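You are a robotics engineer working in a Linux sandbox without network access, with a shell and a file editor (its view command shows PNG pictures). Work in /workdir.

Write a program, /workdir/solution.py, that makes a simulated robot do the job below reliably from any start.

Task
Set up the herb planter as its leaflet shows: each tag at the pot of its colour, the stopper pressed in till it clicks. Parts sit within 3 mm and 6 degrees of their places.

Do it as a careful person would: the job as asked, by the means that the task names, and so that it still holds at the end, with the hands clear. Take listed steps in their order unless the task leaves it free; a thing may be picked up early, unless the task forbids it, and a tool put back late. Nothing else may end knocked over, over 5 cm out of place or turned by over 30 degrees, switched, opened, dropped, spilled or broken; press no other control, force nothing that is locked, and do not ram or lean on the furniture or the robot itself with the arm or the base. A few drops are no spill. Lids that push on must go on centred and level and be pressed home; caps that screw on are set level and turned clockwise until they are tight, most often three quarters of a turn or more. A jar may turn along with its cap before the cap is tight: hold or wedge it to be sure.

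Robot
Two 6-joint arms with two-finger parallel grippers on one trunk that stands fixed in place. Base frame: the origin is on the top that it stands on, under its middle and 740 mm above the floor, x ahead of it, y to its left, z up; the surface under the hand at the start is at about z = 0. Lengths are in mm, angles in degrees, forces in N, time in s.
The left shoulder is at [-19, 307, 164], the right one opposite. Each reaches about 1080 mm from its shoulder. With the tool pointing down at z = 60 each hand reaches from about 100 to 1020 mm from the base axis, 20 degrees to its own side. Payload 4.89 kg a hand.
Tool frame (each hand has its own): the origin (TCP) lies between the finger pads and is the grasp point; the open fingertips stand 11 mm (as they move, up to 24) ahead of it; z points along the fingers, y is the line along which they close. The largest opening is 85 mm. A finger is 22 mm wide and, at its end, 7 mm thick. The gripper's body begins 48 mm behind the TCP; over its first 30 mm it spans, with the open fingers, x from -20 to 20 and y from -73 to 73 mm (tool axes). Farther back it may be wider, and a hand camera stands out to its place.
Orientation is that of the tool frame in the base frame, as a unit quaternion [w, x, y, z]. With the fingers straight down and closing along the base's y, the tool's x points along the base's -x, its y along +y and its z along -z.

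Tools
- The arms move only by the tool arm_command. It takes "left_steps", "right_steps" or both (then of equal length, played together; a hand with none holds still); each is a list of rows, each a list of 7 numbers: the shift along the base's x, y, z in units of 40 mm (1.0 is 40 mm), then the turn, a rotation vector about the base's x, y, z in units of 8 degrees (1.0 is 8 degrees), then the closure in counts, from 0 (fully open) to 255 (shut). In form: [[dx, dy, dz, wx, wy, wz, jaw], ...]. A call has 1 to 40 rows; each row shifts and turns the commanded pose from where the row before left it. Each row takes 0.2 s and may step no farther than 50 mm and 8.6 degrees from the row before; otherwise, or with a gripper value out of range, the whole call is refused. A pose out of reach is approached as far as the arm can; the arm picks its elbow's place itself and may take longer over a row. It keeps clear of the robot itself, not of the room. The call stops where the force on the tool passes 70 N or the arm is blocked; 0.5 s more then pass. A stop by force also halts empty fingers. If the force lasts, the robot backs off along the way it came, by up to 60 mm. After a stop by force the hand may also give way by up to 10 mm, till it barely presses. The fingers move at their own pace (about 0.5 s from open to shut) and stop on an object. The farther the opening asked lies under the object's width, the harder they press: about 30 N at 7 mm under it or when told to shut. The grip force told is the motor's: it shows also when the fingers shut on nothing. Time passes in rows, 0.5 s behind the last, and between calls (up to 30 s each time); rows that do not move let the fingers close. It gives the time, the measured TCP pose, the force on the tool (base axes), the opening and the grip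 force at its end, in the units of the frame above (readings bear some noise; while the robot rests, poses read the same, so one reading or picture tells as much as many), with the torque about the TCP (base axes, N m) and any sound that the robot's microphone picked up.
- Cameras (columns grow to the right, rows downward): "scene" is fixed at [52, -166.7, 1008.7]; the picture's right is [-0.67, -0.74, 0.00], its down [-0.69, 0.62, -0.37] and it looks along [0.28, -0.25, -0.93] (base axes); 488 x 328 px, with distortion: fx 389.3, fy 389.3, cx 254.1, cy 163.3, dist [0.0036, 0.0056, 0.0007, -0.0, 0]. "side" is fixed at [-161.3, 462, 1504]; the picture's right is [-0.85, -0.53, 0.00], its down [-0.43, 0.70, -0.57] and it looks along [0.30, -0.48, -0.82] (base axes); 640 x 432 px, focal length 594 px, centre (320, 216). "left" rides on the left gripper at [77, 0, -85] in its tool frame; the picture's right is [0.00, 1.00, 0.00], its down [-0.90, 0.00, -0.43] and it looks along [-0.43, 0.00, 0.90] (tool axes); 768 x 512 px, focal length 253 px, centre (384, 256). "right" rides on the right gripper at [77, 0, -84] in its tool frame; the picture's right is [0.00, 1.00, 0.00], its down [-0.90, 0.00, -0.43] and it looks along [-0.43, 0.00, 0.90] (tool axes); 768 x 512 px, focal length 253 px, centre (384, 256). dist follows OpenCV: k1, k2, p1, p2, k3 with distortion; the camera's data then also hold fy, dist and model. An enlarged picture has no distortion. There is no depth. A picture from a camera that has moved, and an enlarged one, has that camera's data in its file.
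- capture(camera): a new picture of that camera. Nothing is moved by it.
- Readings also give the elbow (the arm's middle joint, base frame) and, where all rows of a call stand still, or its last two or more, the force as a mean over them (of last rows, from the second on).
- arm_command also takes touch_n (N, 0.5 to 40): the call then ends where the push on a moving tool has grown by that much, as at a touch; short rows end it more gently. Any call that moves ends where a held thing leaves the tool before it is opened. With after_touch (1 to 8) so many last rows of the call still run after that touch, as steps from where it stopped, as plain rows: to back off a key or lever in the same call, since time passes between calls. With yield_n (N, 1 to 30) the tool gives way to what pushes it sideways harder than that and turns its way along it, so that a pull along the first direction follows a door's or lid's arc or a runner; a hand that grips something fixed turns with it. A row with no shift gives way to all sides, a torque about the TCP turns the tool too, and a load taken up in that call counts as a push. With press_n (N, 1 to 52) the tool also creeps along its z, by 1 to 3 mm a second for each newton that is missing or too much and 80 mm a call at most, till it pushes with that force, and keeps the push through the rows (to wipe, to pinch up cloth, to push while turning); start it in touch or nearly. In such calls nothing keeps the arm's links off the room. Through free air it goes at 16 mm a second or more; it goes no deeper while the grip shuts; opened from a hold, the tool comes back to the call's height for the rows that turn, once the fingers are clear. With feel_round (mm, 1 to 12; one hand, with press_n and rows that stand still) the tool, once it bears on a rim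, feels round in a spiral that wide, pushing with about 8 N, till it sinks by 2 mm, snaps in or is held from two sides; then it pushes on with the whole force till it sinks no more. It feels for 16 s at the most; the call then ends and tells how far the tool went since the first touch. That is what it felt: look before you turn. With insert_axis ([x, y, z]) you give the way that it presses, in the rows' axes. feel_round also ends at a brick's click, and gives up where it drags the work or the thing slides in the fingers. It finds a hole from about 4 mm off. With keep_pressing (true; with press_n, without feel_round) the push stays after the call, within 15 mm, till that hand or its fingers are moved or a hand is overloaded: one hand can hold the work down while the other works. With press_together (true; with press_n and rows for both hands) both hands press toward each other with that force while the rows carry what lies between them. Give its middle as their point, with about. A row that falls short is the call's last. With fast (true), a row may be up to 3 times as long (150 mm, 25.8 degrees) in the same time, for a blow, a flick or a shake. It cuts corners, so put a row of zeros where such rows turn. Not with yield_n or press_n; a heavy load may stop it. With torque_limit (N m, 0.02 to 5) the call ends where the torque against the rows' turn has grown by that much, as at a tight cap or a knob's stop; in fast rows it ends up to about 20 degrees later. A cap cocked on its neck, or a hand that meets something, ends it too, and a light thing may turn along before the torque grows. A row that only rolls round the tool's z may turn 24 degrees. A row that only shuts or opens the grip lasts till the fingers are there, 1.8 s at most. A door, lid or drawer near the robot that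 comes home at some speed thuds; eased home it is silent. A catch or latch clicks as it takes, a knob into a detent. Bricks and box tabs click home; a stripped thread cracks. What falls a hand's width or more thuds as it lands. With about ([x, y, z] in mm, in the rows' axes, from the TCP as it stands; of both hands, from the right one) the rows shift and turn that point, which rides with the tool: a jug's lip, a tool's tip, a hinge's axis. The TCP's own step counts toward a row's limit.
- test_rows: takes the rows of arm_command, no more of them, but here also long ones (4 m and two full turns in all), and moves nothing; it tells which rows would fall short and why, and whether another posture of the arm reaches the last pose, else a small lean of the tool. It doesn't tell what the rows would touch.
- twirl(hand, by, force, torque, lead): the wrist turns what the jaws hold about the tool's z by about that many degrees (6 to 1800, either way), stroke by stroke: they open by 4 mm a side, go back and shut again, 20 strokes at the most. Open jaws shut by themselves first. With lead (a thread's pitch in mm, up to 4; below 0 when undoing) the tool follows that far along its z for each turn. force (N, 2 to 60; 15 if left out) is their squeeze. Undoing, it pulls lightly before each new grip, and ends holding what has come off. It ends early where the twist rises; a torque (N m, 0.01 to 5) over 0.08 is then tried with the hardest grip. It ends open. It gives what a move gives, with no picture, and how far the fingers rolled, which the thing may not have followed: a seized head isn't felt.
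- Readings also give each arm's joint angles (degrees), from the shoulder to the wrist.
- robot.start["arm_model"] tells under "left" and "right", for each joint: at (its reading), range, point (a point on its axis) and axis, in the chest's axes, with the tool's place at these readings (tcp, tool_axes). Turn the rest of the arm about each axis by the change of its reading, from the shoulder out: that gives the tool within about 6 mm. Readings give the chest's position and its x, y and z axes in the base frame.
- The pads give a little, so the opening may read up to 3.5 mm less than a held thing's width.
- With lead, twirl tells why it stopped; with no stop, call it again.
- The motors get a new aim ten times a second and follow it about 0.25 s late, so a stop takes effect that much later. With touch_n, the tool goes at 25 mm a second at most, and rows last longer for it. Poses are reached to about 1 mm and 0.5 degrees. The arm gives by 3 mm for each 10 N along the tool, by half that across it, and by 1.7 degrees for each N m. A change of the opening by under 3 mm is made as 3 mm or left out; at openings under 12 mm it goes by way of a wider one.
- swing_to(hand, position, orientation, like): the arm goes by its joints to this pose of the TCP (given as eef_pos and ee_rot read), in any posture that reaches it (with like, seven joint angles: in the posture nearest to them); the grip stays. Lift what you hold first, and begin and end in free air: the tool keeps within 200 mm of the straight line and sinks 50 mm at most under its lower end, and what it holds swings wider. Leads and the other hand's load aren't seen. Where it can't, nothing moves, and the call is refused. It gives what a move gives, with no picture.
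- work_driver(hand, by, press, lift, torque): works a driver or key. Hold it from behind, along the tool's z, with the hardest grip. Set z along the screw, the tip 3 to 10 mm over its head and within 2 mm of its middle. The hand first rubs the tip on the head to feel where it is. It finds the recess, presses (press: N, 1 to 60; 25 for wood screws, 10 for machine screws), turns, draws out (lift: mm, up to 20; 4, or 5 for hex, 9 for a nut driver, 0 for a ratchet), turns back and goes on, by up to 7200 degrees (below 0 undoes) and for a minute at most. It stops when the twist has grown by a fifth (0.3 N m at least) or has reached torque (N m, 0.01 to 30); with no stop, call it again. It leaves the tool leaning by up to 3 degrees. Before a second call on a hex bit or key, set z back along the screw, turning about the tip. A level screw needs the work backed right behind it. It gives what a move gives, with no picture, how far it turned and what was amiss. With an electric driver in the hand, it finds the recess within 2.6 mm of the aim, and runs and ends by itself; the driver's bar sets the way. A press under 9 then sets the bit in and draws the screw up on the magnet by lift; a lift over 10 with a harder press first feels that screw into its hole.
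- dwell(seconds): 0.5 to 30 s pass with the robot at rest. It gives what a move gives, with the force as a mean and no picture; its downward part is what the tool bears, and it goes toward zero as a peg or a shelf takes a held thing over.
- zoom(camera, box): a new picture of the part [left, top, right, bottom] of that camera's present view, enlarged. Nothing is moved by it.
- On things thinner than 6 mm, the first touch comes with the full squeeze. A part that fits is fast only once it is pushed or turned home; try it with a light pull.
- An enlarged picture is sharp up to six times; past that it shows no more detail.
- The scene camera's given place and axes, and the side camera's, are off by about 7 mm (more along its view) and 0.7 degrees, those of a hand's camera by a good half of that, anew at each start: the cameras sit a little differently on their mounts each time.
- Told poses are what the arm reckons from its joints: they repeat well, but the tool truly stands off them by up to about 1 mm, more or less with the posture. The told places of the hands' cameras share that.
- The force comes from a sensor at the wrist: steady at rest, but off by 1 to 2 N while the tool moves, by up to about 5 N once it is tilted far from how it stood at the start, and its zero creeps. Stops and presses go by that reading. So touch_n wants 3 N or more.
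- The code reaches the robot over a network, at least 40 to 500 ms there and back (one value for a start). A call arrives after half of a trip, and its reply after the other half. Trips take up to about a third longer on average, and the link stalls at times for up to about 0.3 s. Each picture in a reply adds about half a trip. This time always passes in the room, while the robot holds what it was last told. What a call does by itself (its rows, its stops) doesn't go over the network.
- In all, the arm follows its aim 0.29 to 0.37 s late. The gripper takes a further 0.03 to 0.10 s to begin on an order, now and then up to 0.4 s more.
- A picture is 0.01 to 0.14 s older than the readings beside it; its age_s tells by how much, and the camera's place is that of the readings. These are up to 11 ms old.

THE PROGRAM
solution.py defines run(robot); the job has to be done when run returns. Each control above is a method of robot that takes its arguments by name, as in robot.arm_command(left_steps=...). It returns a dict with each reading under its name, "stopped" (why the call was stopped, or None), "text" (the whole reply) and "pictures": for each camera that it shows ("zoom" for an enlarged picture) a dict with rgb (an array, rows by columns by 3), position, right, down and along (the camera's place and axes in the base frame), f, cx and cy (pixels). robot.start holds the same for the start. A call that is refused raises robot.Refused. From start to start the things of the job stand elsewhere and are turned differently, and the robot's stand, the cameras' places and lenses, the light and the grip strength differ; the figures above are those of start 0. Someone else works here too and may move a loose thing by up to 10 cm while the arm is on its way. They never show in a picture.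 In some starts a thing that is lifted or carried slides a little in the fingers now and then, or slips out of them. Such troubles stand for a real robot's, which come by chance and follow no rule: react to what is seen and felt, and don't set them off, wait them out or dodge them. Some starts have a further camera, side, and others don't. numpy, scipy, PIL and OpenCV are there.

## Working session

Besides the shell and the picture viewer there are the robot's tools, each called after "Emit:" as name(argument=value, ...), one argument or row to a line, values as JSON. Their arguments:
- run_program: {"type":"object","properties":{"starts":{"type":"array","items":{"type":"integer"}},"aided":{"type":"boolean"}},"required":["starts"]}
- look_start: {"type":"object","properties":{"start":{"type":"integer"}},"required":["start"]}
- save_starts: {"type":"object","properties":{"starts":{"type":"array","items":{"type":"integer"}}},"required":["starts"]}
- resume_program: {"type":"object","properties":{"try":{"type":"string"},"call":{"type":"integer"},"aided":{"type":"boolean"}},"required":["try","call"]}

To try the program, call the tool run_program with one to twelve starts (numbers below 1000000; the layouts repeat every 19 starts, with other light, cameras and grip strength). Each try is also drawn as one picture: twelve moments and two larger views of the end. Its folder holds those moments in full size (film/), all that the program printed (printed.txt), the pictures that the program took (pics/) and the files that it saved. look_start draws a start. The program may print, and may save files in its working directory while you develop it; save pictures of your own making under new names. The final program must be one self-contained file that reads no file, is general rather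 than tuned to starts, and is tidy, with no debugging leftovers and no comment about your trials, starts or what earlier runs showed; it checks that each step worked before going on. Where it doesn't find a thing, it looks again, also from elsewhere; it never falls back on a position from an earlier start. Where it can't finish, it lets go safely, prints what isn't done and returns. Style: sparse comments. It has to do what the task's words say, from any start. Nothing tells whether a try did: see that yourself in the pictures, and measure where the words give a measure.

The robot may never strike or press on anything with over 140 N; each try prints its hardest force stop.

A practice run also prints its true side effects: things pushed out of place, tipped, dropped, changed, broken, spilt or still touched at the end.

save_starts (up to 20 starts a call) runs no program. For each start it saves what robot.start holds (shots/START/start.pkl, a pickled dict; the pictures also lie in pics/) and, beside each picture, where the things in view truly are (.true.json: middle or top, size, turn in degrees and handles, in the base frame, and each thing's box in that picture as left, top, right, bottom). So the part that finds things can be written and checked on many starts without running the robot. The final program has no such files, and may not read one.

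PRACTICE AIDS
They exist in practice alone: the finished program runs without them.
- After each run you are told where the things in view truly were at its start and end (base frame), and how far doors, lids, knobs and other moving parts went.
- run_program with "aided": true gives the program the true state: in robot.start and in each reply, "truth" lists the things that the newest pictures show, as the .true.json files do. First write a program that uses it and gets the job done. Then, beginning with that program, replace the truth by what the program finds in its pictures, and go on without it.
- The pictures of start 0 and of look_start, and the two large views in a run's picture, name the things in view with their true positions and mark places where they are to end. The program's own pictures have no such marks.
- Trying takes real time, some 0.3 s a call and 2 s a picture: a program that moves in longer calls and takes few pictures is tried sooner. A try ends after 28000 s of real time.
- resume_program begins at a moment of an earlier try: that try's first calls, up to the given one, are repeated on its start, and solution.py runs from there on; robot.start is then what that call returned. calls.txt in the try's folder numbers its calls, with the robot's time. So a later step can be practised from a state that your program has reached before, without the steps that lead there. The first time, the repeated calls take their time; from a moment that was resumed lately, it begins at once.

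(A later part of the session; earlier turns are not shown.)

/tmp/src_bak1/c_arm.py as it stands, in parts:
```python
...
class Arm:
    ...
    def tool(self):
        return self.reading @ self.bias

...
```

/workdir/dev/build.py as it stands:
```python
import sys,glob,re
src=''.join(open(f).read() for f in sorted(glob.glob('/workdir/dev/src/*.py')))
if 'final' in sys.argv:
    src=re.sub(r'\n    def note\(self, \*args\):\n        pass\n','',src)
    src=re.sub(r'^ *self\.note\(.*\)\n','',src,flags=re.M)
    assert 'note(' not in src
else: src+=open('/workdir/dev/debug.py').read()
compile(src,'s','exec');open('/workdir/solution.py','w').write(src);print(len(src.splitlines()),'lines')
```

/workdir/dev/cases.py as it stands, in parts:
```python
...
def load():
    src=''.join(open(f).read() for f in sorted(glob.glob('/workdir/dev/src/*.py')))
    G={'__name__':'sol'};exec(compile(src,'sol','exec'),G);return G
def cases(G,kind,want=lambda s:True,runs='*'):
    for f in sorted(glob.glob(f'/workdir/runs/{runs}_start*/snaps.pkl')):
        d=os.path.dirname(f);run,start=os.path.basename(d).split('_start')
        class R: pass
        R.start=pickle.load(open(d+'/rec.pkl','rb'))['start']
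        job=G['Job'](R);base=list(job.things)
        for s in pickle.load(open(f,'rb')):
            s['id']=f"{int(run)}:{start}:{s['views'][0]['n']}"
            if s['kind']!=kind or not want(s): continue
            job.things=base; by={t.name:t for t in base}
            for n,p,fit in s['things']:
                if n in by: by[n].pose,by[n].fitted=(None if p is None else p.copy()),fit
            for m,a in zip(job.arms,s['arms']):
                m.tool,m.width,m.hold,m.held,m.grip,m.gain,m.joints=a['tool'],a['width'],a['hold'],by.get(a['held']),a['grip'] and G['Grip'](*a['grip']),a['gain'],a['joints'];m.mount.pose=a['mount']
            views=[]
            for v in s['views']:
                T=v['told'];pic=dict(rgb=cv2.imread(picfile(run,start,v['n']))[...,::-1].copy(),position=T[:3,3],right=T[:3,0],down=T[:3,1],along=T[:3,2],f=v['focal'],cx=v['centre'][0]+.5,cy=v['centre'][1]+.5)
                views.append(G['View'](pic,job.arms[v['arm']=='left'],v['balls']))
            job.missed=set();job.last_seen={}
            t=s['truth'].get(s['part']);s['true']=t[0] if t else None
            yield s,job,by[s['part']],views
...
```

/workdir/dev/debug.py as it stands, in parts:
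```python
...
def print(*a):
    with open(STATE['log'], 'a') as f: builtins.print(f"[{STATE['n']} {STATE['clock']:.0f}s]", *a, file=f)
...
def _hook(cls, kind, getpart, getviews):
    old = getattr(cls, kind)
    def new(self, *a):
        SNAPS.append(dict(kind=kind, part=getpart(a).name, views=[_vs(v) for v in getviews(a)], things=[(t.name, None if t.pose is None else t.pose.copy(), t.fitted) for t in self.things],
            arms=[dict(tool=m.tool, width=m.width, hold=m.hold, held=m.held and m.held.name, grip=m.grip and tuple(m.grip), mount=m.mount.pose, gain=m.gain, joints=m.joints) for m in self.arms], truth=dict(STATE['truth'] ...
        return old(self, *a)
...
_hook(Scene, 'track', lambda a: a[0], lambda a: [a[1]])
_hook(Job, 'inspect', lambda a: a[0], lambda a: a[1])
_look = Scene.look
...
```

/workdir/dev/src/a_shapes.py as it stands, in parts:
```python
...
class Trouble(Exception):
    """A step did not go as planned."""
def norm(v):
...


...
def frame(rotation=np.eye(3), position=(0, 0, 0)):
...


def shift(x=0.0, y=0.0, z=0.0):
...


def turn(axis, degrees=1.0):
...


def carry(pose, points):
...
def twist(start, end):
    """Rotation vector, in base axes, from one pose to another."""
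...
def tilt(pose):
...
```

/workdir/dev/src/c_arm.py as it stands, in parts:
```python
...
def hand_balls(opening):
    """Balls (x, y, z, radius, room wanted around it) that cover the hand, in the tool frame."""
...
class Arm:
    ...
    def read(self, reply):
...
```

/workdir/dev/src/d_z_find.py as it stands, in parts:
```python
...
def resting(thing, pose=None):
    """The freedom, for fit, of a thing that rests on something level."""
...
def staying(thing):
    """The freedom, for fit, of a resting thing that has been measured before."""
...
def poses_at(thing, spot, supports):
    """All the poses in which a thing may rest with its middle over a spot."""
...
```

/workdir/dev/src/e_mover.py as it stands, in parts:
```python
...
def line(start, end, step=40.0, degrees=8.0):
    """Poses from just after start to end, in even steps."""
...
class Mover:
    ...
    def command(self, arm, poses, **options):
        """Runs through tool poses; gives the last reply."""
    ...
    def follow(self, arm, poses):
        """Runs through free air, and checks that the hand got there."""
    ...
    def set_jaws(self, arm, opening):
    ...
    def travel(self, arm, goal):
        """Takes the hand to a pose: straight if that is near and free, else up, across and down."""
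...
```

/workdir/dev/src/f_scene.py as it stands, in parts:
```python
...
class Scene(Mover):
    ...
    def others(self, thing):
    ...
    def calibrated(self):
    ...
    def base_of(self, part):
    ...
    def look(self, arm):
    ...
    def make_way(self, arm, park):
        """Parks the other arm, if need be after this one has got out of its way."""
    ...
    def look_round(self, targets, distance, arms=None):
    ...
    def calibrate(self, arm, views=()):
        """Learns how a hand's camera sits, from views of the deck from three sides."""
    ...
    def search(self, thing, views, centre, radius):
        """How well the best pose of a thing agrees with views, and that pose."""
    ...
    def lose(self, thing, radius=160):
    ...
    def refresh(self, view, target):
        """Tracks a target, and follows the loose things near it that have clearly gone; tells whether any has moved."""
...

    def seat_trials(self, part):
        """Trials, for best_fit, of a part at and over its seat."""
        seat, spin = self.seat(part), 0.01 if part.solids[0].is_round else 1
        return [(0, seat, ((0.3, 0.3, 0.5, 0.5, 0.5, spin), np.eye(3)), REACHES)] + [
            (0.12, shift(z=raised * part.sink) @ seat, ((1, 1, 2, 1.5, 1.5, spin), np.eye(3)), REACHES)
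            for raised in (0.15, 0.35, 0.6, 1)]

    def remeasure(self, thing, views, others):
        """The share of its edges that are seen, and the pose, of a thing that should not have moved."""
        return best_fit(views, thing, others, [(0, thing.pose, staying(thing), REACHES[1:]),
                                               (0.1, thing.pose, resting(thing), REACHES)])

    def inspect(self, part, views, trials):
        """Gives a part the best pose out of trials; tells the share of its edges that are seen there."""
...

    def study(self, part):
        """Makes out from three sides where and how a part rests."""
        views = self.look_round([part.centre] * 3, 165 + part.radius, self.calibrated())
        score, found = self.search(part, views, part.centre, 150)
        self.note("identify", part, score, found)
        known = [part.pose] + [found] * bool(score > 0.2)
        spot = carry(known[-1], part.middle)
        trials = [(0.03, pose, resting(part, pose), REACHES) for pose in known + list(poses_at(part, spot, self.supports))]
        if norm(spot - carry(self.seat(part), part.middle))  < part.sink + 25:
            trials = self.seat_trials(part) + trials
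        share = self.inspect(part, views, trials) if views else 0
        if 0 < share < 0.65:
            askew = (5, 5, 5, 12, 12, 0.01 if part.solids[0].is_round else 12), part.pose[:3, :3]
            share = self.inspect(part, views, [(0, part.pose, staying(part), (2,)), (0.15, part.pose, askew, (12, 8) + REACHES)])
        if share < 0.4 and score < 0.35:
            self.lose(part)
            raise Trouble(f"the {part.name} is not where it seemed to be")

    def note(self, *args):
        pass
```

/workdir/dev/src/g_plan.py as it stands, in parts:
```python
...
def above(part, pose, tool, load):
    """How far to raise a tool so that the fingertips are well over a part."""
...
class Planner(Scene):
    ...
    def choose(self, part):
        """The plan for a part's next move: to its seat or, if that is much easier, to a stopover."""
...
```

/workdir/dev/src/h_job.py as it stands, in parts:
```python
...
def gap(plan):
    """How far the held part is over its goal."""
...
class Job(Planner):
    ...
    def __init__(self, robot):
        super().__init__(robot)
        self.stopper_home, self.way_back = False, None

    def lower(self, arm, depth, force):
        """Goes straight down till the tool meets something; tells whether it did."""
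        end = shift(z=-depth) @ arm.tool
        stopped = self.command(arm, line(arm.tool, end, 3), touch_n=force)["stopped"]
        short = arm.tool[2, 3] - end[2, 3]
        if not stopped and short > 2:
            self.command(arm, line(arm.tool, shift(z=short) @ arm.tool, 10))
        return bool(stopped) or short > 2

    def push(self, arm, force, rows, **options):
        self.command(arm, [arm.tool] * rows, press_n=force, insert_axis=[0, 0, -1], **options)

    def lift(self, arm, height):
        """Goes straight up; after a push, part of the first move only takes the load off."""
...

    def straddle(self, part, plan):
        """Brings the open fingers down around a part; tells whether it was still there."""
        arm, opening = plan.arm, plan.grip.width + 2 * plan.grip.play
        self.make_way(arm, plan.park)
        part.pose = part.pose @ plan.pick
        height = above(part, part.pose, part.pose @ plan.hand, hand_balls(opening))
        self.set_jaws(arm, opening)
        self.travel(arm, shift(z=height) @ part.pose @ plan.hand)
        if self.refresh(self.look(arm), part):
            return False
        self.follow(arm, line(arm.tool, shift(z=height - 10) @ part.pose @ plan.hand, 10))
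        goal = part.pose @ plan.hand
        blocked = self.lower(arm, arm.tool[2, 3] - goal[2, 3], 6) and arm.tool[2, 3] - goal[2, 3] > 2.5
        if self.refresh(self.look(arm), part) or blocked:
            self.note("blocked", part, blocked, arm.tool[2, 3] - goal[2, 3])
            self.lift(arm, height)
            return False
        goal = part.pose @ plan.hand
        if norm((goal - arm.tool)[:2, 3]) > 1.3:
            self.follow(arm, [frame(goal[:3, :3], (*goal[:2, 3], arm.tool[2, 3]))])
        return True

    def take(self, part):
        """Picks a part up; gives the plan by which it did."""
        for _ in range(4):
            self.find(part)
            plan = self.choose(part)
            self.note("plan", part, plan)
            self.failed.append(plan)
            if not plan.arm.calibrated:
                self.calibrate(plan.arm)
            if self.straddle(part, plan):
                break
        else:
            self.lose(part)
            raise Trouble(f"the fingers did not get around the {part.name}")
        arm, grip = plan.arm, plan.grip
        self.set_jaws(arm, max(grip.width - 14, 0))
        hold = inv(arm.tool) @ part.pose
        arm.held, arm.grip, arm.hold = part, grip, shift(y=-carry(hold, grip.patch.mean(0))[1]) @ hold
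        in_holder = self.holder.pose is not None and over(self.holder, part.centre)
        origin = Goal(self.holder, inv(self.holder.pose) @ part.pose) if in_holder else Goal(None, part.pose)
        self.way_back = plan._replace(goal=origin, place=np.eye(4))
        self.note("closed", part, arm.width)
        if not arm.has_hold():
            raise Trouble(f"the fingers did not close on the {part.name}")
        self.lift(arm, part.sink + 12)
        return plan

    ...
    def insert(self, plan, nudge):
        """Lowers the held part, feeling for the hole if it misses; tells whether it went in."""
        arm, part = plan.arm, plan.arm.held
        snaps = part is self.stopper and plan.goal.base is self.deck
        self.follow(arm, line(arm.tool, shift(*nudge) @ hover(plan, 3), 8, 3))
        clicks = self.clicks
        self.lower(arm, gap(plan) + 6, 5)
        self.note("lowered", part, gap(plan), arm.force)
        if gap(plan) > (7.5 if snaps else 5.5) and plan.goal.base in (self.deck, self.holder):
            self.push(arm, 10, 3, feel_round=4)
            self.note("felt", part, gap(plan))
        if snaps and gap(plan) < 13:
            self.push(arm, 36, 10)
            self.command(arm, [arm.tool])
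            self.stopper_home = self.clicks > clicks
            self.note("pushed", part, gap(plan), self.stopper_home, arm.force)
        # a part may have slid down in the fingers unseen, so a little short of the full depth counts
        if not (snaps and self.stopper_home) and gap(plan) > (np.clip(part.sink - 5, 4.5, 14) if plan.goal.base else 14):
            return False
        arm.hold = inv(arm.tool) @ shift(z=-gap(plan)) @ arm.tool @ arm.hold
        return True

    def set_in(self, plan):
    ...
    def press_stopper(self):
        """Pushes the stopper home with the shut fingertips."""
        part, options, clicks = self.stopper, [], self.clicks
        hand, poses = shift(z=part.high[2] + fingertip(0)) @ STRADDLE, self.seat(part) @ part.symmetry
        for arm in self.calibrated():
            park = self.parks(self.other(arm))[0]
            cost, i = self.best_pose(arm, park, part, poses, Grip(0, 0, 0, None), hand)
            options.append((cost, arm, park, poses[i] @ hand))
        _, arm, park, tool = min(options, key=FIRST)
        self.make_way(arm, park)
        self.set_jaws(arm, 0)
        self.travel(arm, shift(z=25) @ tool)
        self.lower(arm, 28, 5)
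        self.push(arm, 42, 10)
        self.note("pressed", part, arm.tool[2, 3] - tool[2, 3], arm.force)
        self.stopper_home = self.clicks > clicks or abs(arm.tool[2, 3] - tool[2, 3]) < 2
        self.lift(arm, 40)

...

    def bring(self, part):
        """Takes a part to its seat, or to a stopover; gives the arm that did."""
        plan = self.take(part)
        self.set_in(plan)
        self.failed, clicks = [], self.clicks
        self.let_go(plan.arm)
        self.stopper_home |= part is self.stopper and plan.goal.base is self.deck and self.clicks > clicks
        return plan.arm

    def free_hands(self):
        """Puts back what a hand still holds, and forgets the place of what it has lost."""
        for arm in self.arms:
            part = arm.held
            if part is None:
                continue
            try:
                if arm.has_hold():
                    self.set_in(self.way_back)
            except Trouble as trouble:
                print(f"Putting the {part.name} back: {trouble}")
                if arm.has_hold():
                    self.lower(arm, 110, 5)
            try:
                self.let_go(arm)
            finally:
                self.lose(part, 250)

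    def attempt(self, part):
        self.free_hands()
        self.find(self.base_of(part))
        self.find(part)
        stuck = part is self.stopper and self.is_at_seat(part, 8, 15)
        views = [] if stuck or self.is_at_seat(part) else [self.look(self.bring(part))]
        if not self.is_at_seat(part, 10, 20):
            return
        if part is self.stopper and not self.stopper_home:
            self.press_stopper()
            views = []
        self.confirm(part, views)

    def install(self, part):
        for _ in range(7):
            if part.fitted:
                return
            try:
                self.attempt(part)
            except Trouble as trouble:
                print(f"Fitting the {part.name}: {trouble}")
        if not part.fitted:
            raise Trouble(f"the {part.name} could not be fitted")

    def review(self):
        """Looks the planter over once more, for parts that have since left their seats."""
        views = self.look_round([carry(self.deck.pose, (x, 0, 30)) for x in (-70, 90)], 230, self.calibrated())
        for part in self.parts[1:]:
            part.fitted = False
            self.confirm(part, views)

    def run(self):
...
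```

```bash
cd /workdir && python - <<'E'
import re
def sub(f,a,b,n=1):
    p='dev/src/'+f;s=open(p).read();assert s.count(a)>=1,(f,a);open(p,'w').write(s.replace(a,b) if n==0 else s.replace(a,b,n))
def cut(f,a,b,new):
    p='dev/src/'+f;s=open(p).read();i=s.index(a);j=s.index(b,i);open(p,'w').write(s[:i]+new+s[j:])
cut('f_scene.py','    def seat_trials(','    def remeasure(','''    def seat_trials(self, part, views):
        """Measures a part's seat afresh; gives trials, for best_fit, of the part at and over it."""
        base = self.base_of(part)
        edges, pose = self.remeasure(base, views, self.others(part))
        base.pose = pose if edges > 0.35 else base.pose
        seat, spin = self.seat(part), 0.01 if part.solids[0].is_round else 1
        return [(0, seat, ((0.3, 0.3, 0.5, 0.5, 0.5, spin), np.eye(3)), REACHES)] + [
            (0.12, shift(z=raised * part.sink) @ seat, ((1, 1, 2, 1.5, 1.5, spin), np.eye(3)), REACHES)
            for raised in (0.15, 0.35, 0.6, 1)]

''')
cut('f_scene.py','    def study(','    def note(','''    def study(self, part):
        """Makes out from three sides where and how a part rests; tells the share of its edges that are seen so."""
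        views = self.look_round([part.centre] * 3, 165 + part.radius, self.calibrated())
        if not views:
            return 0
        score, found = self.search(part, views, part.centre, 150)
        self.note("identify", part, score, found)
        poses = [part.pose, found] if score > 0.2 else [part.pose]
        spot = carry(poses[-1], part.middle)
        trials = [(0.03, pose, resting(part, pose), REACHES) for pose in poses + list(poses_at(part, spot, self.supports))]
        if norm(spot - carry(self.seat(part), part.middle)) < part.sink + 25:
            trials = self.seat_trials(part, views) + trials
        share = self.inspect(part, views, trials)
        if share < 0.65:
            askew = (5, 5, 5, 12, 12, 0.01 if part.solids[0].is_round else 12), part.pose[:3, :3]
            share = self.inspect(part, views, [(0, part.pose, staying(part), (2,)), (0.15, part.pose, askew, (12, 8) + REACHES)])
        if share < 0.4 and score < 0.35:
            self.lose(part)
            raise Trouble(f"the {part.name} is not where it seemed to be")
        return share

''')
sub('h_job.py','self.stopper_home, self.way_back = False, None','self.stopper_home, self.way_back, self.unsure = False, None, {self.stopper}')
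cut('h_job.py','    def lower(','    def push(','''    def lower(self, arm, height, force):
        """Goes straight down to a height, or till the tool meets something; tells how far short it stays."""
        stopped = self.command(arm, line(arm.tool, shift(z=height - arm.tool[2, 3]) @ arm.tool, 3), touch_n=force)["stopped"]
        short = arm.tool[2, 3] - height
        if not stopped and short > 2:
            self.command(arm, line(arm.tool, shift(z=short) @ arm.tool, 10))
        return arm.tool[2, 3] - height

''')
cut('h_job.py','    def straddle(','        arm, grip = plan.arm, plan.grip\n','''    def straddle(self, part, plan):
        """Brings the open fingers down around a part."""
        arm, opening = plan.arm, plan.grip.width + 2 * plan.grip.play
        self.make_way(arm, plan.park)
        part.pose = part.pose @ plan.pick
        height = above(part, part.pose, part.pose @ plan.hand, hand_balls(opening))
        self.set_jaws(arm, opening)
        self.travel(arm, shift(z=height) @ part.pose @ plan.hand)
        if self.refresh(self.look(arm), part):
            raise Trouble("things do not stand as they did")
        goal = part.pose @ plan.hand
        self.follow(arm, line(arm.tool, shift(z=height - 10) @ goal, 10))
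        short = self.lower(arm, goal[2, 3], 6)
        if 2.5 < short < 8:  # the back of a finger may rest on a neighbour
            self.note("narrowing", part, short)
            self.set_jaws(arm, plan.grip.width + 1.5)
            short = self.lower(arm, goal[2, 3], 6)
        if self.refresh(self.look(arm), part) or short > 3:
            self.note("blocked", part, short)
            self.lift(arm, height)
            raise Trouble(f"the fingers did not get around the {part.name}")
        goal = part.pose @ plan.hand
        if norm((goal - arm.tool)[:2, 3]) > 1.3:
            self.follow(arm, [frame(goal[:3, :3], (*goal[:2, 3], arm.tool[2, 3]))])

    def take(self, part):
        """Picks a part up; gives the plan by which it did."""
        plan = self.choose(part)
        self.note("plan", part, plan)
        self.failed.append(plan)
        if not plan.arm.calibrated:
            self.calibrate(plan.arm)
        self.straddle(part, plan)
''')
cut('h_job.py','        self.lower(arm, gap(plan) + 6, 5)','        if snaps and gap','''        self.lower(arm, arm.tool[2, 3] - gap(plan) - 6, 5)
        self.note("lowered", part, gap(plan), arm.force)
        for _ in range(1 + (part is self.deck)):
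            if plan.goal.base and gap(plan) > (7.5 if snaps else 2 if part is self.deck else 5.5):
                self.push(arm, 10, 3, feel_round=4)
                self.note("felt", part, gap(plan))
''')
cut('h_job.py','        self.lower(arm, 28, 5)','    def bring(','''        self.lower(arm, tool[2, 3] - 3, 5)
        self.push(arm, 42, 10)
        self.note("pressed", part, arm.tool[2, 3] - tool[2, 3], arm.force)
        self.lift(arm, 40)
        self.stopper_home = self.clicks > clicks or self.study(part) > 0.65 and self.is_at_seat(part, 2)
        if not self.stopper_home:
            raise Trouble("the stopper did not click home")

    def is_at_seat(self, part, distance=2.8, angle=5.5):
        error = inv(self.seat(part)) @ part.pose
        askew = tilt(error) if part.solids[0].is_round else min(norm(twist(spin, error)) for spin in part.symmetry)
        return norm(carry(error, part.middle) - part.middle) < distance and askew < angle

    def is_in_place(self, part):
        if part is self.stopper:
            return self.is_at_seat(part, 8, 15)
        flush = part is not self.deck or tilt(part.pose) < 0.8 and (part.pose - self.seat(part))[2, 3] < 1.8
        return flush and self.is_at_seat(part)

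    def confirm(self, part, views):
        """Notes a part as fitted if it is seen in its place, at first sight or on a closer study."""
        share = self.inspect(part, views, self.seat_trials(part, views)) if views else 0
        if share < 0.45 or not self.is_in_place(part):
            part.pose = self.seat(part)
            share = self.study(part)
        if share > 0.35 and self.is_in_place(part):
            heading = np.degrees(np.arctan2(part.pose[1, 0], part.pose[0, 0]))
            level = shift(*part.pose[:2, 3], self.seat(part)[2, 3]) @ turn(Z, heading)
            part.pose, part.fitted = level if part is self.deck else self.seat(part), True

''')
sub('h_job.py','''        self.failed, clicks = [], self.clicks
''','''        self.failed, self.doubted, clicks = [], set(), self.clicks
''')
sub('h_job.py','self.lower(arm, 110, 5)','self.lower(arm, arm.tool[2, 3] - 110, 5)')
cut('h_job.py','        stuck = part is','    def install(','''        if part in self.unsure:
            self.study(part)
        self.unsure.add(part)
        views = [] if self.is_in_place(part) else [self.look(self.bring(part))]
        if not self.is_at_seat(part, 10, 20):
            return
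        if part is self.stopper and not self.stopper_home:
            self.press_stopper()
            views = []
        self.confirm(part, views)

''')
sub('h_job.py','for _ in range(7):','for _ in range(12):')
sub('h_job.py','''            part.fitted = False
            self.confirm(part, views)''','''            part.fitted = False
            with suppress(Trouble):
                self.confirm(part, views)''')
s=open('dev/debug.py').read().replace("_hook(Job, 'inspect'","_hook(Scene, 'inspect'");open('dev/debug.py','w').write(s)
s=open('dev/cases.py').read().replace("job.missed","job.doubted");open('dev/cases.py','w').write(s)
E
export OMP_NUM_THREADS=1; python dev/build.py; python -m pyflakes solution.py 2>/dev/null | head; python dev/tplan.py | sort -n
```

```text
1763 lines
0 r0 1.2 -10v26|r0 1.8 -40v1|r0 1.0 20v55|r0 0.7 -0v37|r0 1.0 -0v37|r0 1.0 -0v37|r0 1.6 -10v28|r0 1.6 10v46|r0 1.4 10v46|r0 0.7 -0v36
1 r0 1.3 -0v36|r0 5.4 -30v5|r0 0.8 10v45|r0 1.0 -10v26|r0 1.1 -0v37|r0 1.1 -0v37|r0 1.2 -0v37|r0 0.8 -0v36|r0 1.9 -30v6|l0 4.5 -30Fv1
2 r0 1.5 -10v26|l0 4.1 -30v9|r0 1.4 -60v22|l0 0.8 -10v26|r0 1.1 -0v37|r0 1.0 -0v37|r0 1.1 -0v37|l0 0.7 -0v36|l0 1.4 -0v36|l0 3.1 -30Fv1
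3 r0 1.4 -0v36|r0 2.6 -60v21|r0 0.2 -0v36|r0 1.4 -20v16|r0 1.1 -0v37|r0 1.1 -0v37|r0 1.1 -0v37|l0 1.9 -0v36|l0 1.2 -0v36|l0 3.1 -30Fv1
4 r0 1.6 10v45|r0 3.9 -40v3|r0 0.4 -0v36|r0 0.9 -10v26|r0 1.1 -0v37|r0 1.1 -0v37|r0 1.2 -0v37|r0 1.4 -0v36|r0 1.9 -30v7|r0 4.2 -30Fv1
5 r0 1.4 -10v26|l0 2.9 -30v9|l0 0.1 -0v36|l0 0.8 -10v26|r0 1.0 -0v37|r0 1.0 -0v37|r0 1.2 -0v37|l0 0.9 -0v36|l0 1.2 -0v36|l0 3.1 -30Fv1
6 r0 1.0 -0v36|r0 1.9 -50v11|r0 0.7 -20v17|r0 1.4 -20v16|r0 1.1 -0v37|r0 1.0 -0v37|r0 1.1 -0v37|l0 2.1 -0v36|l0 1.5 -0v36|l0 3.1 -30Fv1
7 r0 1.9 10v45|STAGE None|r0 9.7 -80v46|r0 1.3 -30v7|r0 1.3 -20v16|r0 1.1 -0v37|r0 1.2 -0v37|r0 1.2 -0v37|r0 0.9 -0v36|r0 1.8 10v46|r0 3.1 -30Fv1
8 r0 1.5 -10v26|r0 1.9 -30v7|r0 1.3 -60v22|r0 1.9 -50v11|r0 1.0 -0v37|r0 1.2 -0v37|r0 1.1 -0v37|l0 2.0 -0v36|r0 4.5 -50Fv21|STAGE holder|l0 3.8 20Fv52
9 r0 1.1 -0v36|r0 2.0 -50v11|r0 1.3 -60v22|r0 1.4 -20v16|r0 1.1 -0v37|r0 1.0 -0v37|r1 2.2 -0v37|l0 2.0 -0v36|l0 0.9 -0v36|l0 0.5 -0v36
10 r0 1.0 -0v36|r0 2.0 -50v11|r0 0.8 -20v17|r0 1.3 -20v16|r0 1.0 -0v37|r0 1.0 -0v37|r0 1.1 -0v37|l0 1.9 -0v36|l0 1.2 -0v36|l0 3.1 -30Fv1
11 r0 0.9 -0v36|l0 2.2 -10v26|l0 0.2 -0v36|l0 0.6 -0v37|l0 1.0 -0v37|r0 1.0 -0v37|r0 1.2 -0v37|l0 0.8 -0v36|l0 1.8 -0v35|l0 1.7 -40v3
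12 r0 1.5 -10v26|r0 2.6 -60v21|r0 0.3 -10v26|r0 1.5 -20v16|r0 1.0 -0v37|r0 1.0 -0v37|r0 1.2 -0v37|l0 1.9 -0v36|l0 1.7 -0v35|l0 3.1 -30Fv1
13 r0 0.9 -0v36|r0 2.4 -60v21|r0 1.3 -60v22|r0 1.4 -20v16|r0 1.1 -0v37|r0 1.1 -0v37|r0 1.2 -0v37|r0 1.6 -40v3|r0 1.9 -40v4|l0 2.1 10v46
14 l0 2.4 10v45|r0 3.9 -50v11|r0 1.4 -60v22|r0 1.3 -20v16|r0 1.1 -0v37|r0 1.1 -0v37|r0 1.2 -0v37|r0 1.0 -0v36|r0 3.8 10v45|l0 3.1 -30Fv1
15 r0 0.9 -0v36|l0 2.8 -30v9|l0 0.2 -0v36|l0 0.6 -0v37|r0 1.0 -0v37|r0 1.0 -0v37|r0 1.2 -0v37|l0 1.3 -20v17|l0 1.2 -0v36|l0 0.8 10v46
16 r0 0.9 -0v36|l0 2.7 10v45|l0 1.5 -60v22|l0 0.6 -0v37|l0 1.1 -0v37|l0 1.1 -0v37|r0 1.1 -0v37|l0 1.5 -0v35|l0 1.2 -0v36|l0 1.1 -0v36
17 r0 1.1 -0v36|STAGE None|l0 7.0 -80v45|l0 0.3 -0v36|l0 0.9 -10v26|l0 1.1 -0v37|r0 1.0 -0v37|r0 1.2 -0v37|l0 1.0 -0v36|l0 1.2 -0v36|l0 3.1 -30Fv1
18 l0 2.1 -0v36|STAGE None|r0 9.5 -120v81 t5|l0 0.4 -10v26|r0 0.6 -0v37|r0 1.1 -0v37|r0 1.0 -0v37|r0 1.2 -0v37|r0 1.5 10v46|r0 1.2 -10v26|r0 3.3 -0v36
```

```bash
cd /workdir && python - <<'E'
p='dev/src/h_job.py';s=open(p).read()
s=s.replace('''        plan = self.take(part)
        self.set_in(plan)
''','''        plan = self.take(part)
        self.stopper_home &= part is not self.stopper
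        self.set_in(plan)
''');open(p,'w').write(s)
E
python dev/build.py; cat dev/odd.sh dev/v.sh
```

```text
1764 lines
#!/bin/bash
# only the unusual lines
/workdir/dev/v.sh $1 $2 ${3:-18} ${4:-9999} | awk '
/ refresh /{ if ($0 !~ /refresh [a-z ]* 0\.[5-9]/ && $0 !~ /refresh [a-z ]* 1\.0/) print; next}
/ held /{ if ($0 !~ /\[0\.[5-9][0-9]*\] \[-?[01]\.[0-9]* -?[01]\.[0-9]* -?[01]\./) print; next}
/ check /{ if ($0 !~ /\[0\.[6-9][0-9]*\] \[-?[01]\.[0-9]* -?[01]\.[0-9]* -?[01]\./) print; next}
/ closed /{next}
/ lowered /{ if ($0 !~ /[a-z] -?[012]\.[0-9] \[/) print; next}
/it sank and bears/{next}
/ PLAN /{ if ($0 ~ /cost [3-9]|cost [0-9][0-9]|to None|to holder/) print; next}
{print}' | cut -c1-165
#!/bin/bash
# v.sh run start from to
f=$(ls /workdir/runs/$(printf %03d $1)_start$2/log.txt)
awk -v a=${3:-0} -v b=${4:-99999} '{n=$1; sub(/\[/,"",n); if ($1 ~ /^\[[0-9]+$/) c=n+0; if (c>=a && c<=b) print}' $f | sed -e 's/ [0-9]*s\]/]/' -e 's/  */ /g' -e 's/ yaw - / /g' -e 's/ tilt 0\/0//g' -e 's/stopped in row [0-9]* ([a-z]* hand): //' -e 's/; the commanded pose.*\(got\|one\)//' -e 's/\[ /[/g' | cut -c1-200
```

Emit:
run_program(
  starts=[45,55,56,46,42,58],
  aided=true,
)

```text
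start 45: the program ran to its end; ended at 651 s after 240 calls; force stops 0; side effects: none; picture: runs/021_start45/film.png
truly, at the start (base frame, mm): planter deck middle [207.0, -207.0, 9.0], turned 63.0 degrees; orange basil pot middle [306.0, 115.0, 46.0], turned -101.0 degrees; orange basil tag middle [397.0, -537.0, 27.0], turned -102.0 degrees; blue chive pot middle [564.0, 83.0, 57.0], turned 134.0 degrees; blue chive tag middle [385.0, -591.0, 27.0], turned -102.0 degrees; yellow thyme pot middle [268.0, 16.0, 44.0], turned -95.0 degrees; yellow thyme tag middle [408.0, -483.0, 27.0], turned -102.0 degrees; gauge tube middle [181.0, -480.0, 31.0], turned 77.0 degrees; gauge float middle [457.0, -550.0, 41.0], turned -102.0 degrees; filler stopper middle [504.0, -602.0, 12.0], turned 80.0 degrees; herb planter leaflet middle [637.0, -246.0, 133.0], turned -86.0 degrees; planter tank middle [433.0, -260.0, 34.0], turned -90.0 degrees; return spring middle [428.0, 203.0, 40.0], turned -90.0 degrees; spring holder middle [428.0, 230.0, 16.0], turned -90.0 degrees; return spring middle [428.0, 257.0, 40.0], turned -90.0 degrees; post cap middle [333.0, 225.0, 10.0], turned -90.0 degrees
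truly, at the end (base frame, mm): planter deck middle [432.0, -261.0, 70.0], turned -90.0 degrees; orange basil pot middle [442.0, -160.0, 80.0], turned -141.0 degrees; orange basil tag middle [399.0, -161.0, 82.0], turned -91.0 degrees; blue chive pot middle [442.0, -231.0, 91.0], turned 104.0 degrees; blue chive tag middle [399.0, -231.0, 82.0], turned 90.0 degrees; yellow thyme pot middle [441.0, -301.0, 78.0], turned -145.0 degrees; yellow thyme tag middle [399.0, -301.0, 82.0], turned -90.0 degrees; gauge tube middle [454.0, -367.0, 69.0], turned 24.0 degrees; gauge float middle [454.0, -368.0, 80.0], turned -121.0 degrees; filler stopper middle [412.0, -367.0, 81.0], turned -45.0 degrees
[240 651s] The planter is set up.

start 55: the program ran to its end; ended at 611 s after 254 calls; force stops 0; side effects: none; picture: runs/021_start55/film.png
truly, at the start (base frame, mm): planter deck middle [238.0, -111.0, 9.0], turned 86.0 degrees; orange basil pot middle [381.0, 270.0, 46.0], turned 104.0 degrees; orange basil tag middle [321.0, -389.0, 27.0], turned -89.0 degrees; blue chive pot middle [293.0, 112.0, 57.0], turned 162.0 degrees; blue chive tag middle [322.0, -444.0, 27.0], turned -89.0 degrees; yellow thyme pot middle [237.0, 212.0, 44.0], turned 43.0 degrees; yellow thyme tag middle [320.0, -334.0, 27.0], turned -89.0 degrees; gauge tube middle [101.0, -123.0, 31.0], turned 21.0 degrees; gauge float middle [383.0, -388.0, 41.0], turned -89.0 degrees; filler stopper middle [439.0, -445.0, 12.0], turned -77.0 degrees; herb planter leaflet middle [574.0, -29.0, 133.0], turned -95.0 degrees; planter tank middle [383.0, -110.0, 34.0], turned -90.0 degrees; planter parts holder middle [353.0, -388.0, 12.0], turned -89.0 degrees
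truly, at the end (base frame, mm): planter deck middle [383.0, -111.0, 70.0], turned -90.0 degrees; orange basil pot middle [392.0, -10.0, 80.0], turned 64.0 degrees; orange basil tag middle [350.0, -10.0, 82.0], turned -90.0 degrees; blue chive pot middle [392.0, -80.0, 91.0], turned 142.0 degrees; blue chive tag middle [350.0, -81.0, 82.0], turned 92.0 degrees; yellow thyme pot middle [393.0, -151.0, 78.0], turned -16.0 degrees; yellow thyme tag middle [350.0, -150.0, 82.0], turned -90.0 degrees; gauge tube middle [404.0, -217.0, 69.0], turned 41.0 degrees; gauge float middle [405.0, -217.0, 80.0], turned -19.0 degrees; filler stopper middle [363.0, -217.0, 81.0], turned 145.0 degrees
[254 611s] The planter is set up.

start 56: the program ran to its end; ended at 631 s after 279 calls; force stops 0; side effects: none; picture: runs/021_start56/film.png
truly, at the start (base frame, mm): planter deck middle [197.0, -203.0, 9.0], turned 120.0 degrees; orange basil pot middle [354.0, 111.0, 46.0], turned 97.0 degrees; orange basil tag middle [297.0, -523.0, 27.0], turned -82.0 degrees; blue chive pot middle [418.0, -38.0, 57.0], turned -3.0 degrees; blue chive tag middle [305.0, -578.0, 27.0], turned -82.0 degrees; yellow thyme pot middle [316.0, 19.0, 44.0], turned -23.0 degrees; yellow thyme tag middle [289.0, -469.0, 27.0], turned -82.0 degrees; gauge tube middle [195.0, -396.0, 31.0], turned 105.0 degrees; gauge float middle [358.0, -514.0, 41.0], turned -82.0 degrees; filler stopper middle [350.0, -626.0, 13.0], turned 2.0 degrees; herb planter leaflet middle [629.0, -203.0, 133.0], turned -93.0 degrees; planter tank middle [433.0, -260.0, 34.0], turned -90.0 degrees; planter parts holder middle [328.0, -519.0, 12.0], turned -82.0 degrees; return spring middle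 [428.0, 203.0, 40.0], turned -90.0 degrees
truly, at the end (base frame, mm): planter deck middle [433.0, -260.0, 70.0], turned -90.0 degrees; orange basil pot middle [442.0, -160.0, 80.0], turned 67.0 degrees; orange basil tag middle [399.0, -160.0, 82.0], turned 90.0 degrees; blue chive pot middle [442.0, -230.0, 91.0], turned -23.0 degrees; blue chive tag middle [400.0, -231.0, 82.0], turned -90.0 degrees; yellow thyme pot middle [442.0, -300.0, 78.0], turned -73.0 degrees; yellow thyme tag middle [400.0, -301.0, 82.0], turned 91.0 degrees; gauge tube middle [455.0, -366.0, 69.0], turned 155.0 degrees; gauge float middle [454.0, -367.0, 80.0], turned -51.0 degrees; filler stopper middle [413.0, -366.0, 81.0], turned -125.0 degrees
[55 180s] Fitting the stopper: the fingers did not get around the stopper
[219 514s] Fitting the basil tag: the fingers did not get around the basil tag
[234 539s] Fitting the basil tag: the fingers did not get around the basil tag
[279 631s] The planter is set up.

start 46: the program ran to its end; ended at 620 s after 245 calls; force stops 0; side effects: none; picture: runs/021_start46/film.png
truly, at the start (base frame, mm): planter deck middle [193.0, -185.0, 9.0], turned 43.0 degrees; orange basil pot middle [408.0, 93.0, 46.0], turned -34.0 degrees; orange basil tag middle [311.0, -459.0, 27.0], turned -87.0 degrees; blue chive pot middle [558.0, 132.0, 57.0], turned -105.0 degrees; blue chive tag middle [314.0, -514.0, 27.0], turned -87.0 degrees; yellow thyme pot middle [304.0, 16.0, 44.0], turned 154.0 degrees; yellow thyme tag middle [309.0, -404.0, 27.0], turned -87.0 degrees; gauge tube middle [170.0, -360.0, 31.0], turned -22.0 degrees; gauge float middle [373.0, -456.0, 41.0], turned -87.0 degrees; filler stopper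 middle [433.0, -485.0, 12.0], turned 127.0 degrees; planter parts holder middle [343.0, -457.0, 12.0], turned -87.0 degrees; planter tank middle [433.0, -160.0, 34.0], turned -90.0 degrees; herb planter leaflet middle [607.0, -156.0, 133.0], turned -91.0 degrees
truly, at the end (base frame, mm): planter deck middle [433.0, -160.0, 70.0], turned -90.0 degrees; orange basil pot middle [443.0, -60.0, 80.0], turned -44.0 degrees; orange basil tag middle [401.0, -59.0, 82.0], turned -90.0 degrees; blue chive pot middle [443.0, -131.0, 91.0], turned -125.0 degrees; blue chive tag middle [401.0, -130.0, 82.0], turned -91.0 degrees; yellow thyme pot middle [443.0, -200.0, 78.0], turned 124.0 degrees; yellow thyme tag middle [401.0, -200.0, 82.0], turned -90.0 degrees; gauge tube middle [454.0, -266.0, 69.0], turned 0.0 degrees; gauge float middle [455.0, -266.0, 80.0], turned -56.0 degrees; filler stopper middle [413.0, -266.0, 81.0], turned 77.0 degrees
[245 620s] The planter is set up.

start 42: the program ran to its end; ended at 466 s after 212 calls; force stops 0; side effects: none; picture: runs/021_start42/film.png
truly, at the start (base frame, mm): planter deck middle [131.0, -175.0, 9.0], turned -163.0 degrees; orange basil pot middle [349.0, 106.0, 46.0], turned -29.0 degrees; orange basil tag middle [337.0, -471.0, 27.0], turned -89.0 degrees; blue chive pot middle [502.0, 27.0, 57.0], turned -68.0 degrees; blue chive tag middle [339.0, -526.0, 27.0], turned -89.0 degrees; yellow thyme pot middle [225.0, 58.0, 44.0], turned 86.0 degrees; yellow thyme tag middle [336.0, -416.0, 27.0], turned -89.0 degrees; gauge tube middle [296.0, -333.0, 31.0], turned 32.0 degrees; gauge float middle [399.0, -470.0, 41.0], turned -89.0 degrees; filler stopper middle [326.0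, -601.0, 12.0], turned -154.0 degrees; planter parts holder middle [369.0, -470.0, 12.0], turned -89.0 degrees; planter tank middle [383.0, -210.0, 34.0], turned -90.0 degrees; herb planter leaflet middle [565.0, -273.0, 133.0], turned -86.0 degrees; return spring middle [378.0, 253.0, 40.0], turned -90.0 degrees; spring holder middle [378.0, 280.0, 16.0], turned -90.0 degrees; return spring middle [378.0, 307.0, 40.0], turned -90.0 degrees
truly, at the end (base frame, mm): planter deck middle [384.0, -211.0, 70.0], turned -90.0 degrees; orange basil pot middle [393.0, -111.0, 80.0], turned -49.0 degrees; orange basil tag middle [350.0, -111.0, 82.0], turned 90.0 degrees; blue chive pot middle [392.0, -180.0, 91.0], turned -88.0 degrees; blue chive tag middle [351.0, -181.0, 82.0], turned 90.0 degrees; yellow thyme pot middle [392.0, -251.0, 78.0], turned 37.0 degrees; yellow thyme tag middle [351.0, -251.0, 82.0], turned -90.0 degrees; gauge tube middle [405.0, -317.0, 69.0], turned 43.0 degrees; gauge float middle [405.0, -317.0, 80.0], turned -89.0 degrees; filler stopper middle [364.0, -317.0, 81.0], turned -103.0 degrees
[165 364s] Fitting the basil tag: things do not stand as they did
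[212 466s] The planter is set up.

start 58: the program ran to its end; ended at 561 s after 233 calls; force stops 0; side effects: none; picture: runs/021_start58/film.png
truly, at the start (base frame, mm): planter deck middle [127.0, -153.0, 9.0], turned 5.0 degrees; orange basil pot middle [305.0, 111.0, 46.0], turned -132.0 degrees; orange basil tag middle [345.0, -486.0, 27.0], turned -81.0 degrees; blue chive pot middle [423.0, 40.0, 57.0], turned -21.0 degrees; blue chive tag middle [353.0, -540.0, 27.0], turned -81.0 degrees; yellow thyme pot middle [198.0, 25.0, 44.0], turned -101.0 degrees; yellow thyme tag middle [336.0, -431.0, 27.0], turned -81.0 degrees; gauge tube middle [242.0, -392.0, 31.0], turned -3.0 degrees; gauge float middle [406.0, -476.0, 41.0], turned -81.0 degrees; filler stopper middle [457.0, -527.0, 12.0], turned 79.0 degrees; planter parts holder middle [376.0, -481.0, 12.0], turned -81.0 degrees; herb planter leaflet middle [572.0, -227.0, 133.0], turned -90.0 degrees; planter tank middle [383.0, -210.0, 34.0], turned -90.0 degrees
truly, at the end (base frame, mm): planter deck middle [383.0, -209.0, 70.0], turned -90.0 degrees; orange basil pot middle [392.0, -109.0, 80.0], turned -163.0 degrees; orange basil tag middle [350.0, -110.0, 82.0], turned 91.0 degrees; blue chive pot middle [392.0, -180.0, 91.0], turned -41.0 degrees; blue chive tag middle [350.0, -179.0, 82.0], turned 90.0 degrees; yellow thyme pot middle [392.0, -250.0, 78.0], turned -151.0 degrees; yellow thyme tag middle [350.0, -250.0, 82.0], turned 90.0 degrees; gauge tube middle [404.0, -316.0, 69.0], turned 17.0 degrees; gauge float middle [404.0, -315.0, 80.0], turned -31.0 degrees; filler stopper middle [363.0, -315.0, 81.0], turned 49.0 degrees
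[154 350s] Fitting the thyme tag: the fingers did not get around the thyme tag
[233 561s] The planter is set up.
```

```bash
cd /workdir && ls runs/021_start56 && cat > dev/lean.py <<'E'
import sys,glob,pickle,re
for f in sorted(glob.glob(f'/workdir/runs/{int(sys.argv[1]):03d}_start*/rec.pkl')):
    R=pickle.load(open(f,'rb'))['rec'];out=[]
    for i,(n,k,r) in enumerate(R,1):
        t=r if isinstance(r,str) else r.get('text','')
        if isinstance(r,str): out.append((i,'REFUSED',t[:80]));continue
        for w in ('leant','hardest','blocked','thud','left the tool','fell short','overload','crack'):
            m=re.search('.{0,60}'+w+'.{0,60}',t)
            if m: out.append((i,m[0]));break
    print(f.split('/')[3],len(R),*out,sep='\n   ' if out else ' ')
E
python dev/lean.py 21; for s in 56 42 58; do echo == $s; dev/odd.sh 21 $s; done
```

```text
calls.txt
film
film.png
log.txt
pics
printed.txt
rec.pkl
sheet.jpg
snaps.pkl
solution.py
021_start42 212
021_start45 240
021_start46 245
021_start55 254
021_start56 279
021_start58 233
== 56
[24] calibrated deck left [1.4 4.6 3.6 0.2 -0. -0. ]
[48] identify stopper 0.43 [350.1 -626.9 12.3] | err [0.1 -0.9 -0.7] tilt 90/90
[48] check stopper [0.77] [248.2 -65. -56.5 68.5 70.4 70.4] | err [0.1 -0.9 -0.7] tilt 90/90 | err [-0.7 -0.4 -0.6] yaw 0.2
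[48] PLAN stopper right cost 9.2 lean -120 w24 hand [0. -19.6 12.1] to None [260. -240. 12.2]
[54] refresh stopper 0.35 [350.1 -626.9 12.3] | err [0.1 -0.9 -0.7] tilt 90/90
[54] rival stopper 0.23 [435.9 -578.3 12.2] | err [85.9 47.7 -0.8] tilt 90/90 0.45 0.98
[54] refresh holder 0.35 [328.3 -518.6 11.4] | err [0.3 0.4 -0.6] yaw 0.4
[54] blocked stopper -0.3
[55] Fitting the stopper: the fingers did not get around the stopper
[61] identify stopper 0.47 [350. -627.2 12.3] | err [0. -1.2 -0.7] tilt 90/90
[61] check stopper [0.8] [248.4 -65.2 -56.5 -77.5 62.5 -75. ] | err [0. -1.2 -0.6] tilt 90/90 | err [-0.7 -0.4 -0.6] yaw 0.2
[61] PLAN stopper right cost 10.6 lean -120 w24 hand [0. -19.6 12.1] to None [260. -240. 12.2]
[67] refresh stopper 0.45 [350.1 -626.7 12.4] | err [0.1 -0.7 -0.6] tilt 90/90
[67] rival stopper 0.26 [433.8 -578.8 12.2] | err [83.8 47.2 -0.8] tilt 90/90 0.46 0.98
[84] identify stopper 0.56 [260.8 -251.5 12.2] | err [-0.2 0.5 0.2] tilt 90/90
[84] check stopper [0.89] [-127.6 -152.6 -56.7 -69.2 68.8 -68.7] | err [-0.2 0.5 0.2] tilt 90/90 | err [-0.7 -0.4 -0.6] yaw 0.2
[96] held stopper [0.47] [0. 0.1 0. 0. 0. -0. ] | err [1.3 1.1 0.8] tilt 0/2 
[101] >> None ['heard: snap']
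[102] pushed stopper 0.5 True [-8.3 9.3 37.3]
[215] narrowing basil tag 6.4
[218] blocked basil tag 6.7
[219] Fitting the basil tag: the fingers did not get around the basil tag
[225] identify basil tag 0.47 [296.2 -525.9 27. ] | err [0.2 -0.9 -0. ] yaw 0.2
[225] check basil tag [0.77] [365.2 -104.5 -54.8 -0.1 -0.1 -170.9] | err [0.2 -0.9 -0. ] yaw 0.2 | err [0.3 -0.6 -0.7] yaw 0.1
[230] narrowing basil tag 3.8
[233] blocked basil tag 3.9
[234] Fitting the basil tag: the fingers did not get around the basil tag
[240] identify basil tag 0.52 [296. -526. 27.] | err [-0. -1. -0.] yaw -0.5
[240] check basil tag [0.83] [365.2 -104.7 -54.8 -0.1 0. 8.4] | err [-0. -1. -0.1] yaw -0.5 | err [0.3 -0.6 -0.7] yaw 0.1
[240] PLAN basil tag right cost 3.2 lean -60 w40 hand [0. -18.7 42.3] to deck [400.3 -160.6 59.7]
[250] held basil tag [0.73] [0.2 0.2 -3. -0. -0. 0. ] | err [-0.5 0.5 -2.3] yaw 0.4 
[257] PLAN chive tag right cost 4.6 lean -0 w40 hand [0. 0. 54.1] to deck [398.9 -230.2 59.1]
[267] held chive tag [0.71] [-0.2 -0.5 -5.1 -0.1 0. -0. ] | err [0.3 -0.1 -0.9] yaw 0.3 
[279] The planter is set up.
[279] cpu 112
== 42
[39] No view with the right hand: the right hand fell short: None
[39] identify stopper 0.51 [327.5 -600.4 12. ] | err [1.5 0.6 -0. ]
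[39] check stopper [0.56] [283.6 -36.9 -69. 0. -0. 89.9] | err [1.4 0.5 -0.1] | err [-0.2 -0.8 -0.6] yaw 0.1
[39] check stopper [0.76] [285.1 -37.9 -70.4 -2.1 -1. 89.9] | err [0.5 -0.6 -1.6] tilt 2/0 | err [-0.2 -0.8 -0.6] yaw 0.1
[39] PLAN stopper right cost 4.2 lean -40 w24 hand [0. -6.6 39.9] to deck [363.9 -316.8 68.9]
[54] >> None ['heard: snap']
[55] pushed stopper -1.4 True [-7.2 -2.5 35.1]
[82] rival float 0.17 [400.1 -469.6 41. ] | err [1.1 0.4 -0. ] 0.32 0.96
[165] refresh basil tag 0.38 [337.7 -471.3 27. ] | err [0.7 0.7 -0. ] yaw 0.4
[165] rival basil tag 0.33 [338. -471.7 27. ] | err [1. 0.3 -0. ] yaw -2.3 0.69 0.93
[165] Fitting the basil tag: things do not stand as they did
[171] identify basil tag 0.39 [338. -472.5 27. ] | err [1. -0.5 -0. ] yaw 0.5
[171] check basil tag [0.63] [361.7 -13.1 -54.5 -0. -0. -178.5] | err [1. -0.5 -0. ] yaw 0.6 | err [-0.2 -0.8 -1.1] yaw 0.1
[171] check basil tag [0.71] [361.7 -14.3 -55.8 -0.2 -1.7 -178.8] | err [0.3 -0.7 -1.4] yaw 0.2 tilt 1/0 | err [-0.2 -0.8 -1.1] yaw 0.1
[171] PLAN basil tag right cost 3.5 lean 30 w40 hand [0. 12.2 50.6] to deck [350.7 -110.8 59.3]
[176] narrowing basil tag 6.9
[190] PLAN chive tag right cost 4.2 lean -30 w5 hand [23.5 -0. 54.2] to deck [350.4 -181. 59.2]
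[200] held chive tag [0.52] [0. 0.2 -8.5 -0. 0.1 -0.1] | err [0.5 0. -8.6] yaw 0.0 
[204] lowered chive tag -5.9 [-0.5 0.7 -1.7]
[212] The planter is set up.
[212] cpu 95
== 58
[40] identify stopper 0.55 [457.6 -527.3 12. ] | err [0.6 -0.3 -0. ]
[40] check stopper [0.66] [210.2 93.1 -68.8 0. 0. 89.9] | err [0.6 -0.3 -0. ] | err [0.9 -1.3 -0.8] yaw 0.1
[40] PLAN stopper right cost 4.4 lean -30 w24 hand [0. -14.7 35.9] to deck [364.1 -317.3 68.7]
[46] rival stopper 0.40 [458.1 -527.8 12. ] | err [1.1 -0.8 0. ] 0.72 0.97
[55] >> None ['heard: snap']
[56] pushed stopper -0.3 True [-3.7 0.7 37.3]
[150] narrowing thyme tag 5.4
[153] blocked thyme tag 5.7
[154] Fitting the thyme tag: the fingers did not get around the thyme tag
[160] identify thyme tag 0.40 [336.8 -433.6 27. ] | err [-0.2 -0.6 -0. ] yaw -0.3
[160] check thyme tag [0.82] [182.6 -15. -54.5 0. -0.1 -171.4] | err [-0.2 -0.6 -0.1] yaw -0.2 | err [0.1 -0.9 -1. ] yaw 0.2
[166] rival basil tag 0.09 [292.7 -539.3 2.3] | err [-52.3 -54.3 -24.7] yaw 37.9 tilt 90/0
[170] held thyme tag [0.53] [-1.2 -2.3 -0.8 0. 0.3 0.2] | err [1.8 -0.1 -1.4] yaw 0.2 tilt 0/1 
[174] lowered thyme tag 17.0 [0.5 0. -0.3]
[175] felt thyme tag -1.6
[181] rival basil tag 0.51 [345.8 -485.6 27. ] | err [0.8 -0.6 -0. ] yaw -2.2 0.83 0.92
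[184] rival basil tag 0.46 [346.3 -484.8 27. ] | err [1.3 0.2 -0. ] yaw 0.2 0.8 0.96
[195] PLAN chive tag left cost 4.4 lean -30 w5 hand [23.5 -0. 54.2] to deck [350. -180.2 59.4]
[202] calibrated deck left [-4.8 -1.3 -4. -0.8 -0.3 0. ]
[216] held chive tag [0.65] [0.1 0. -8. -0. 0. 0.1] | err [-0.2 2.8 -7.6] yaw -0.1 
[218] lowered chive tag 10.5 [-1.3 -0.1 2. ]
[219] >> it sank and bears again, or is held from two sides []
[219] felt chive tag -7.1
[226] check gauge tube [0.59] [0. -0. 0.1 0.1 0.3 -0. ] | err [1.1 0.8 -0.6] | err [0.7 -0.1 -1.2] yaw 0.3
[226] check basil tag [0.6] [-0.1 -0.3 10.3 -0.7 -0.1 0.2] | err [0.2 0.8 9.3] yaw -0.5 tilt 1/0 | err [0.7 -0.2 -1.5] yaw 0.3
[232] identify basil tag 0.36 [350.3 -110.7 82. ] | err [0.3 -0.7 -0. ] yaw -0.6
[233] The planter is set up.
[233] cpu 106
```

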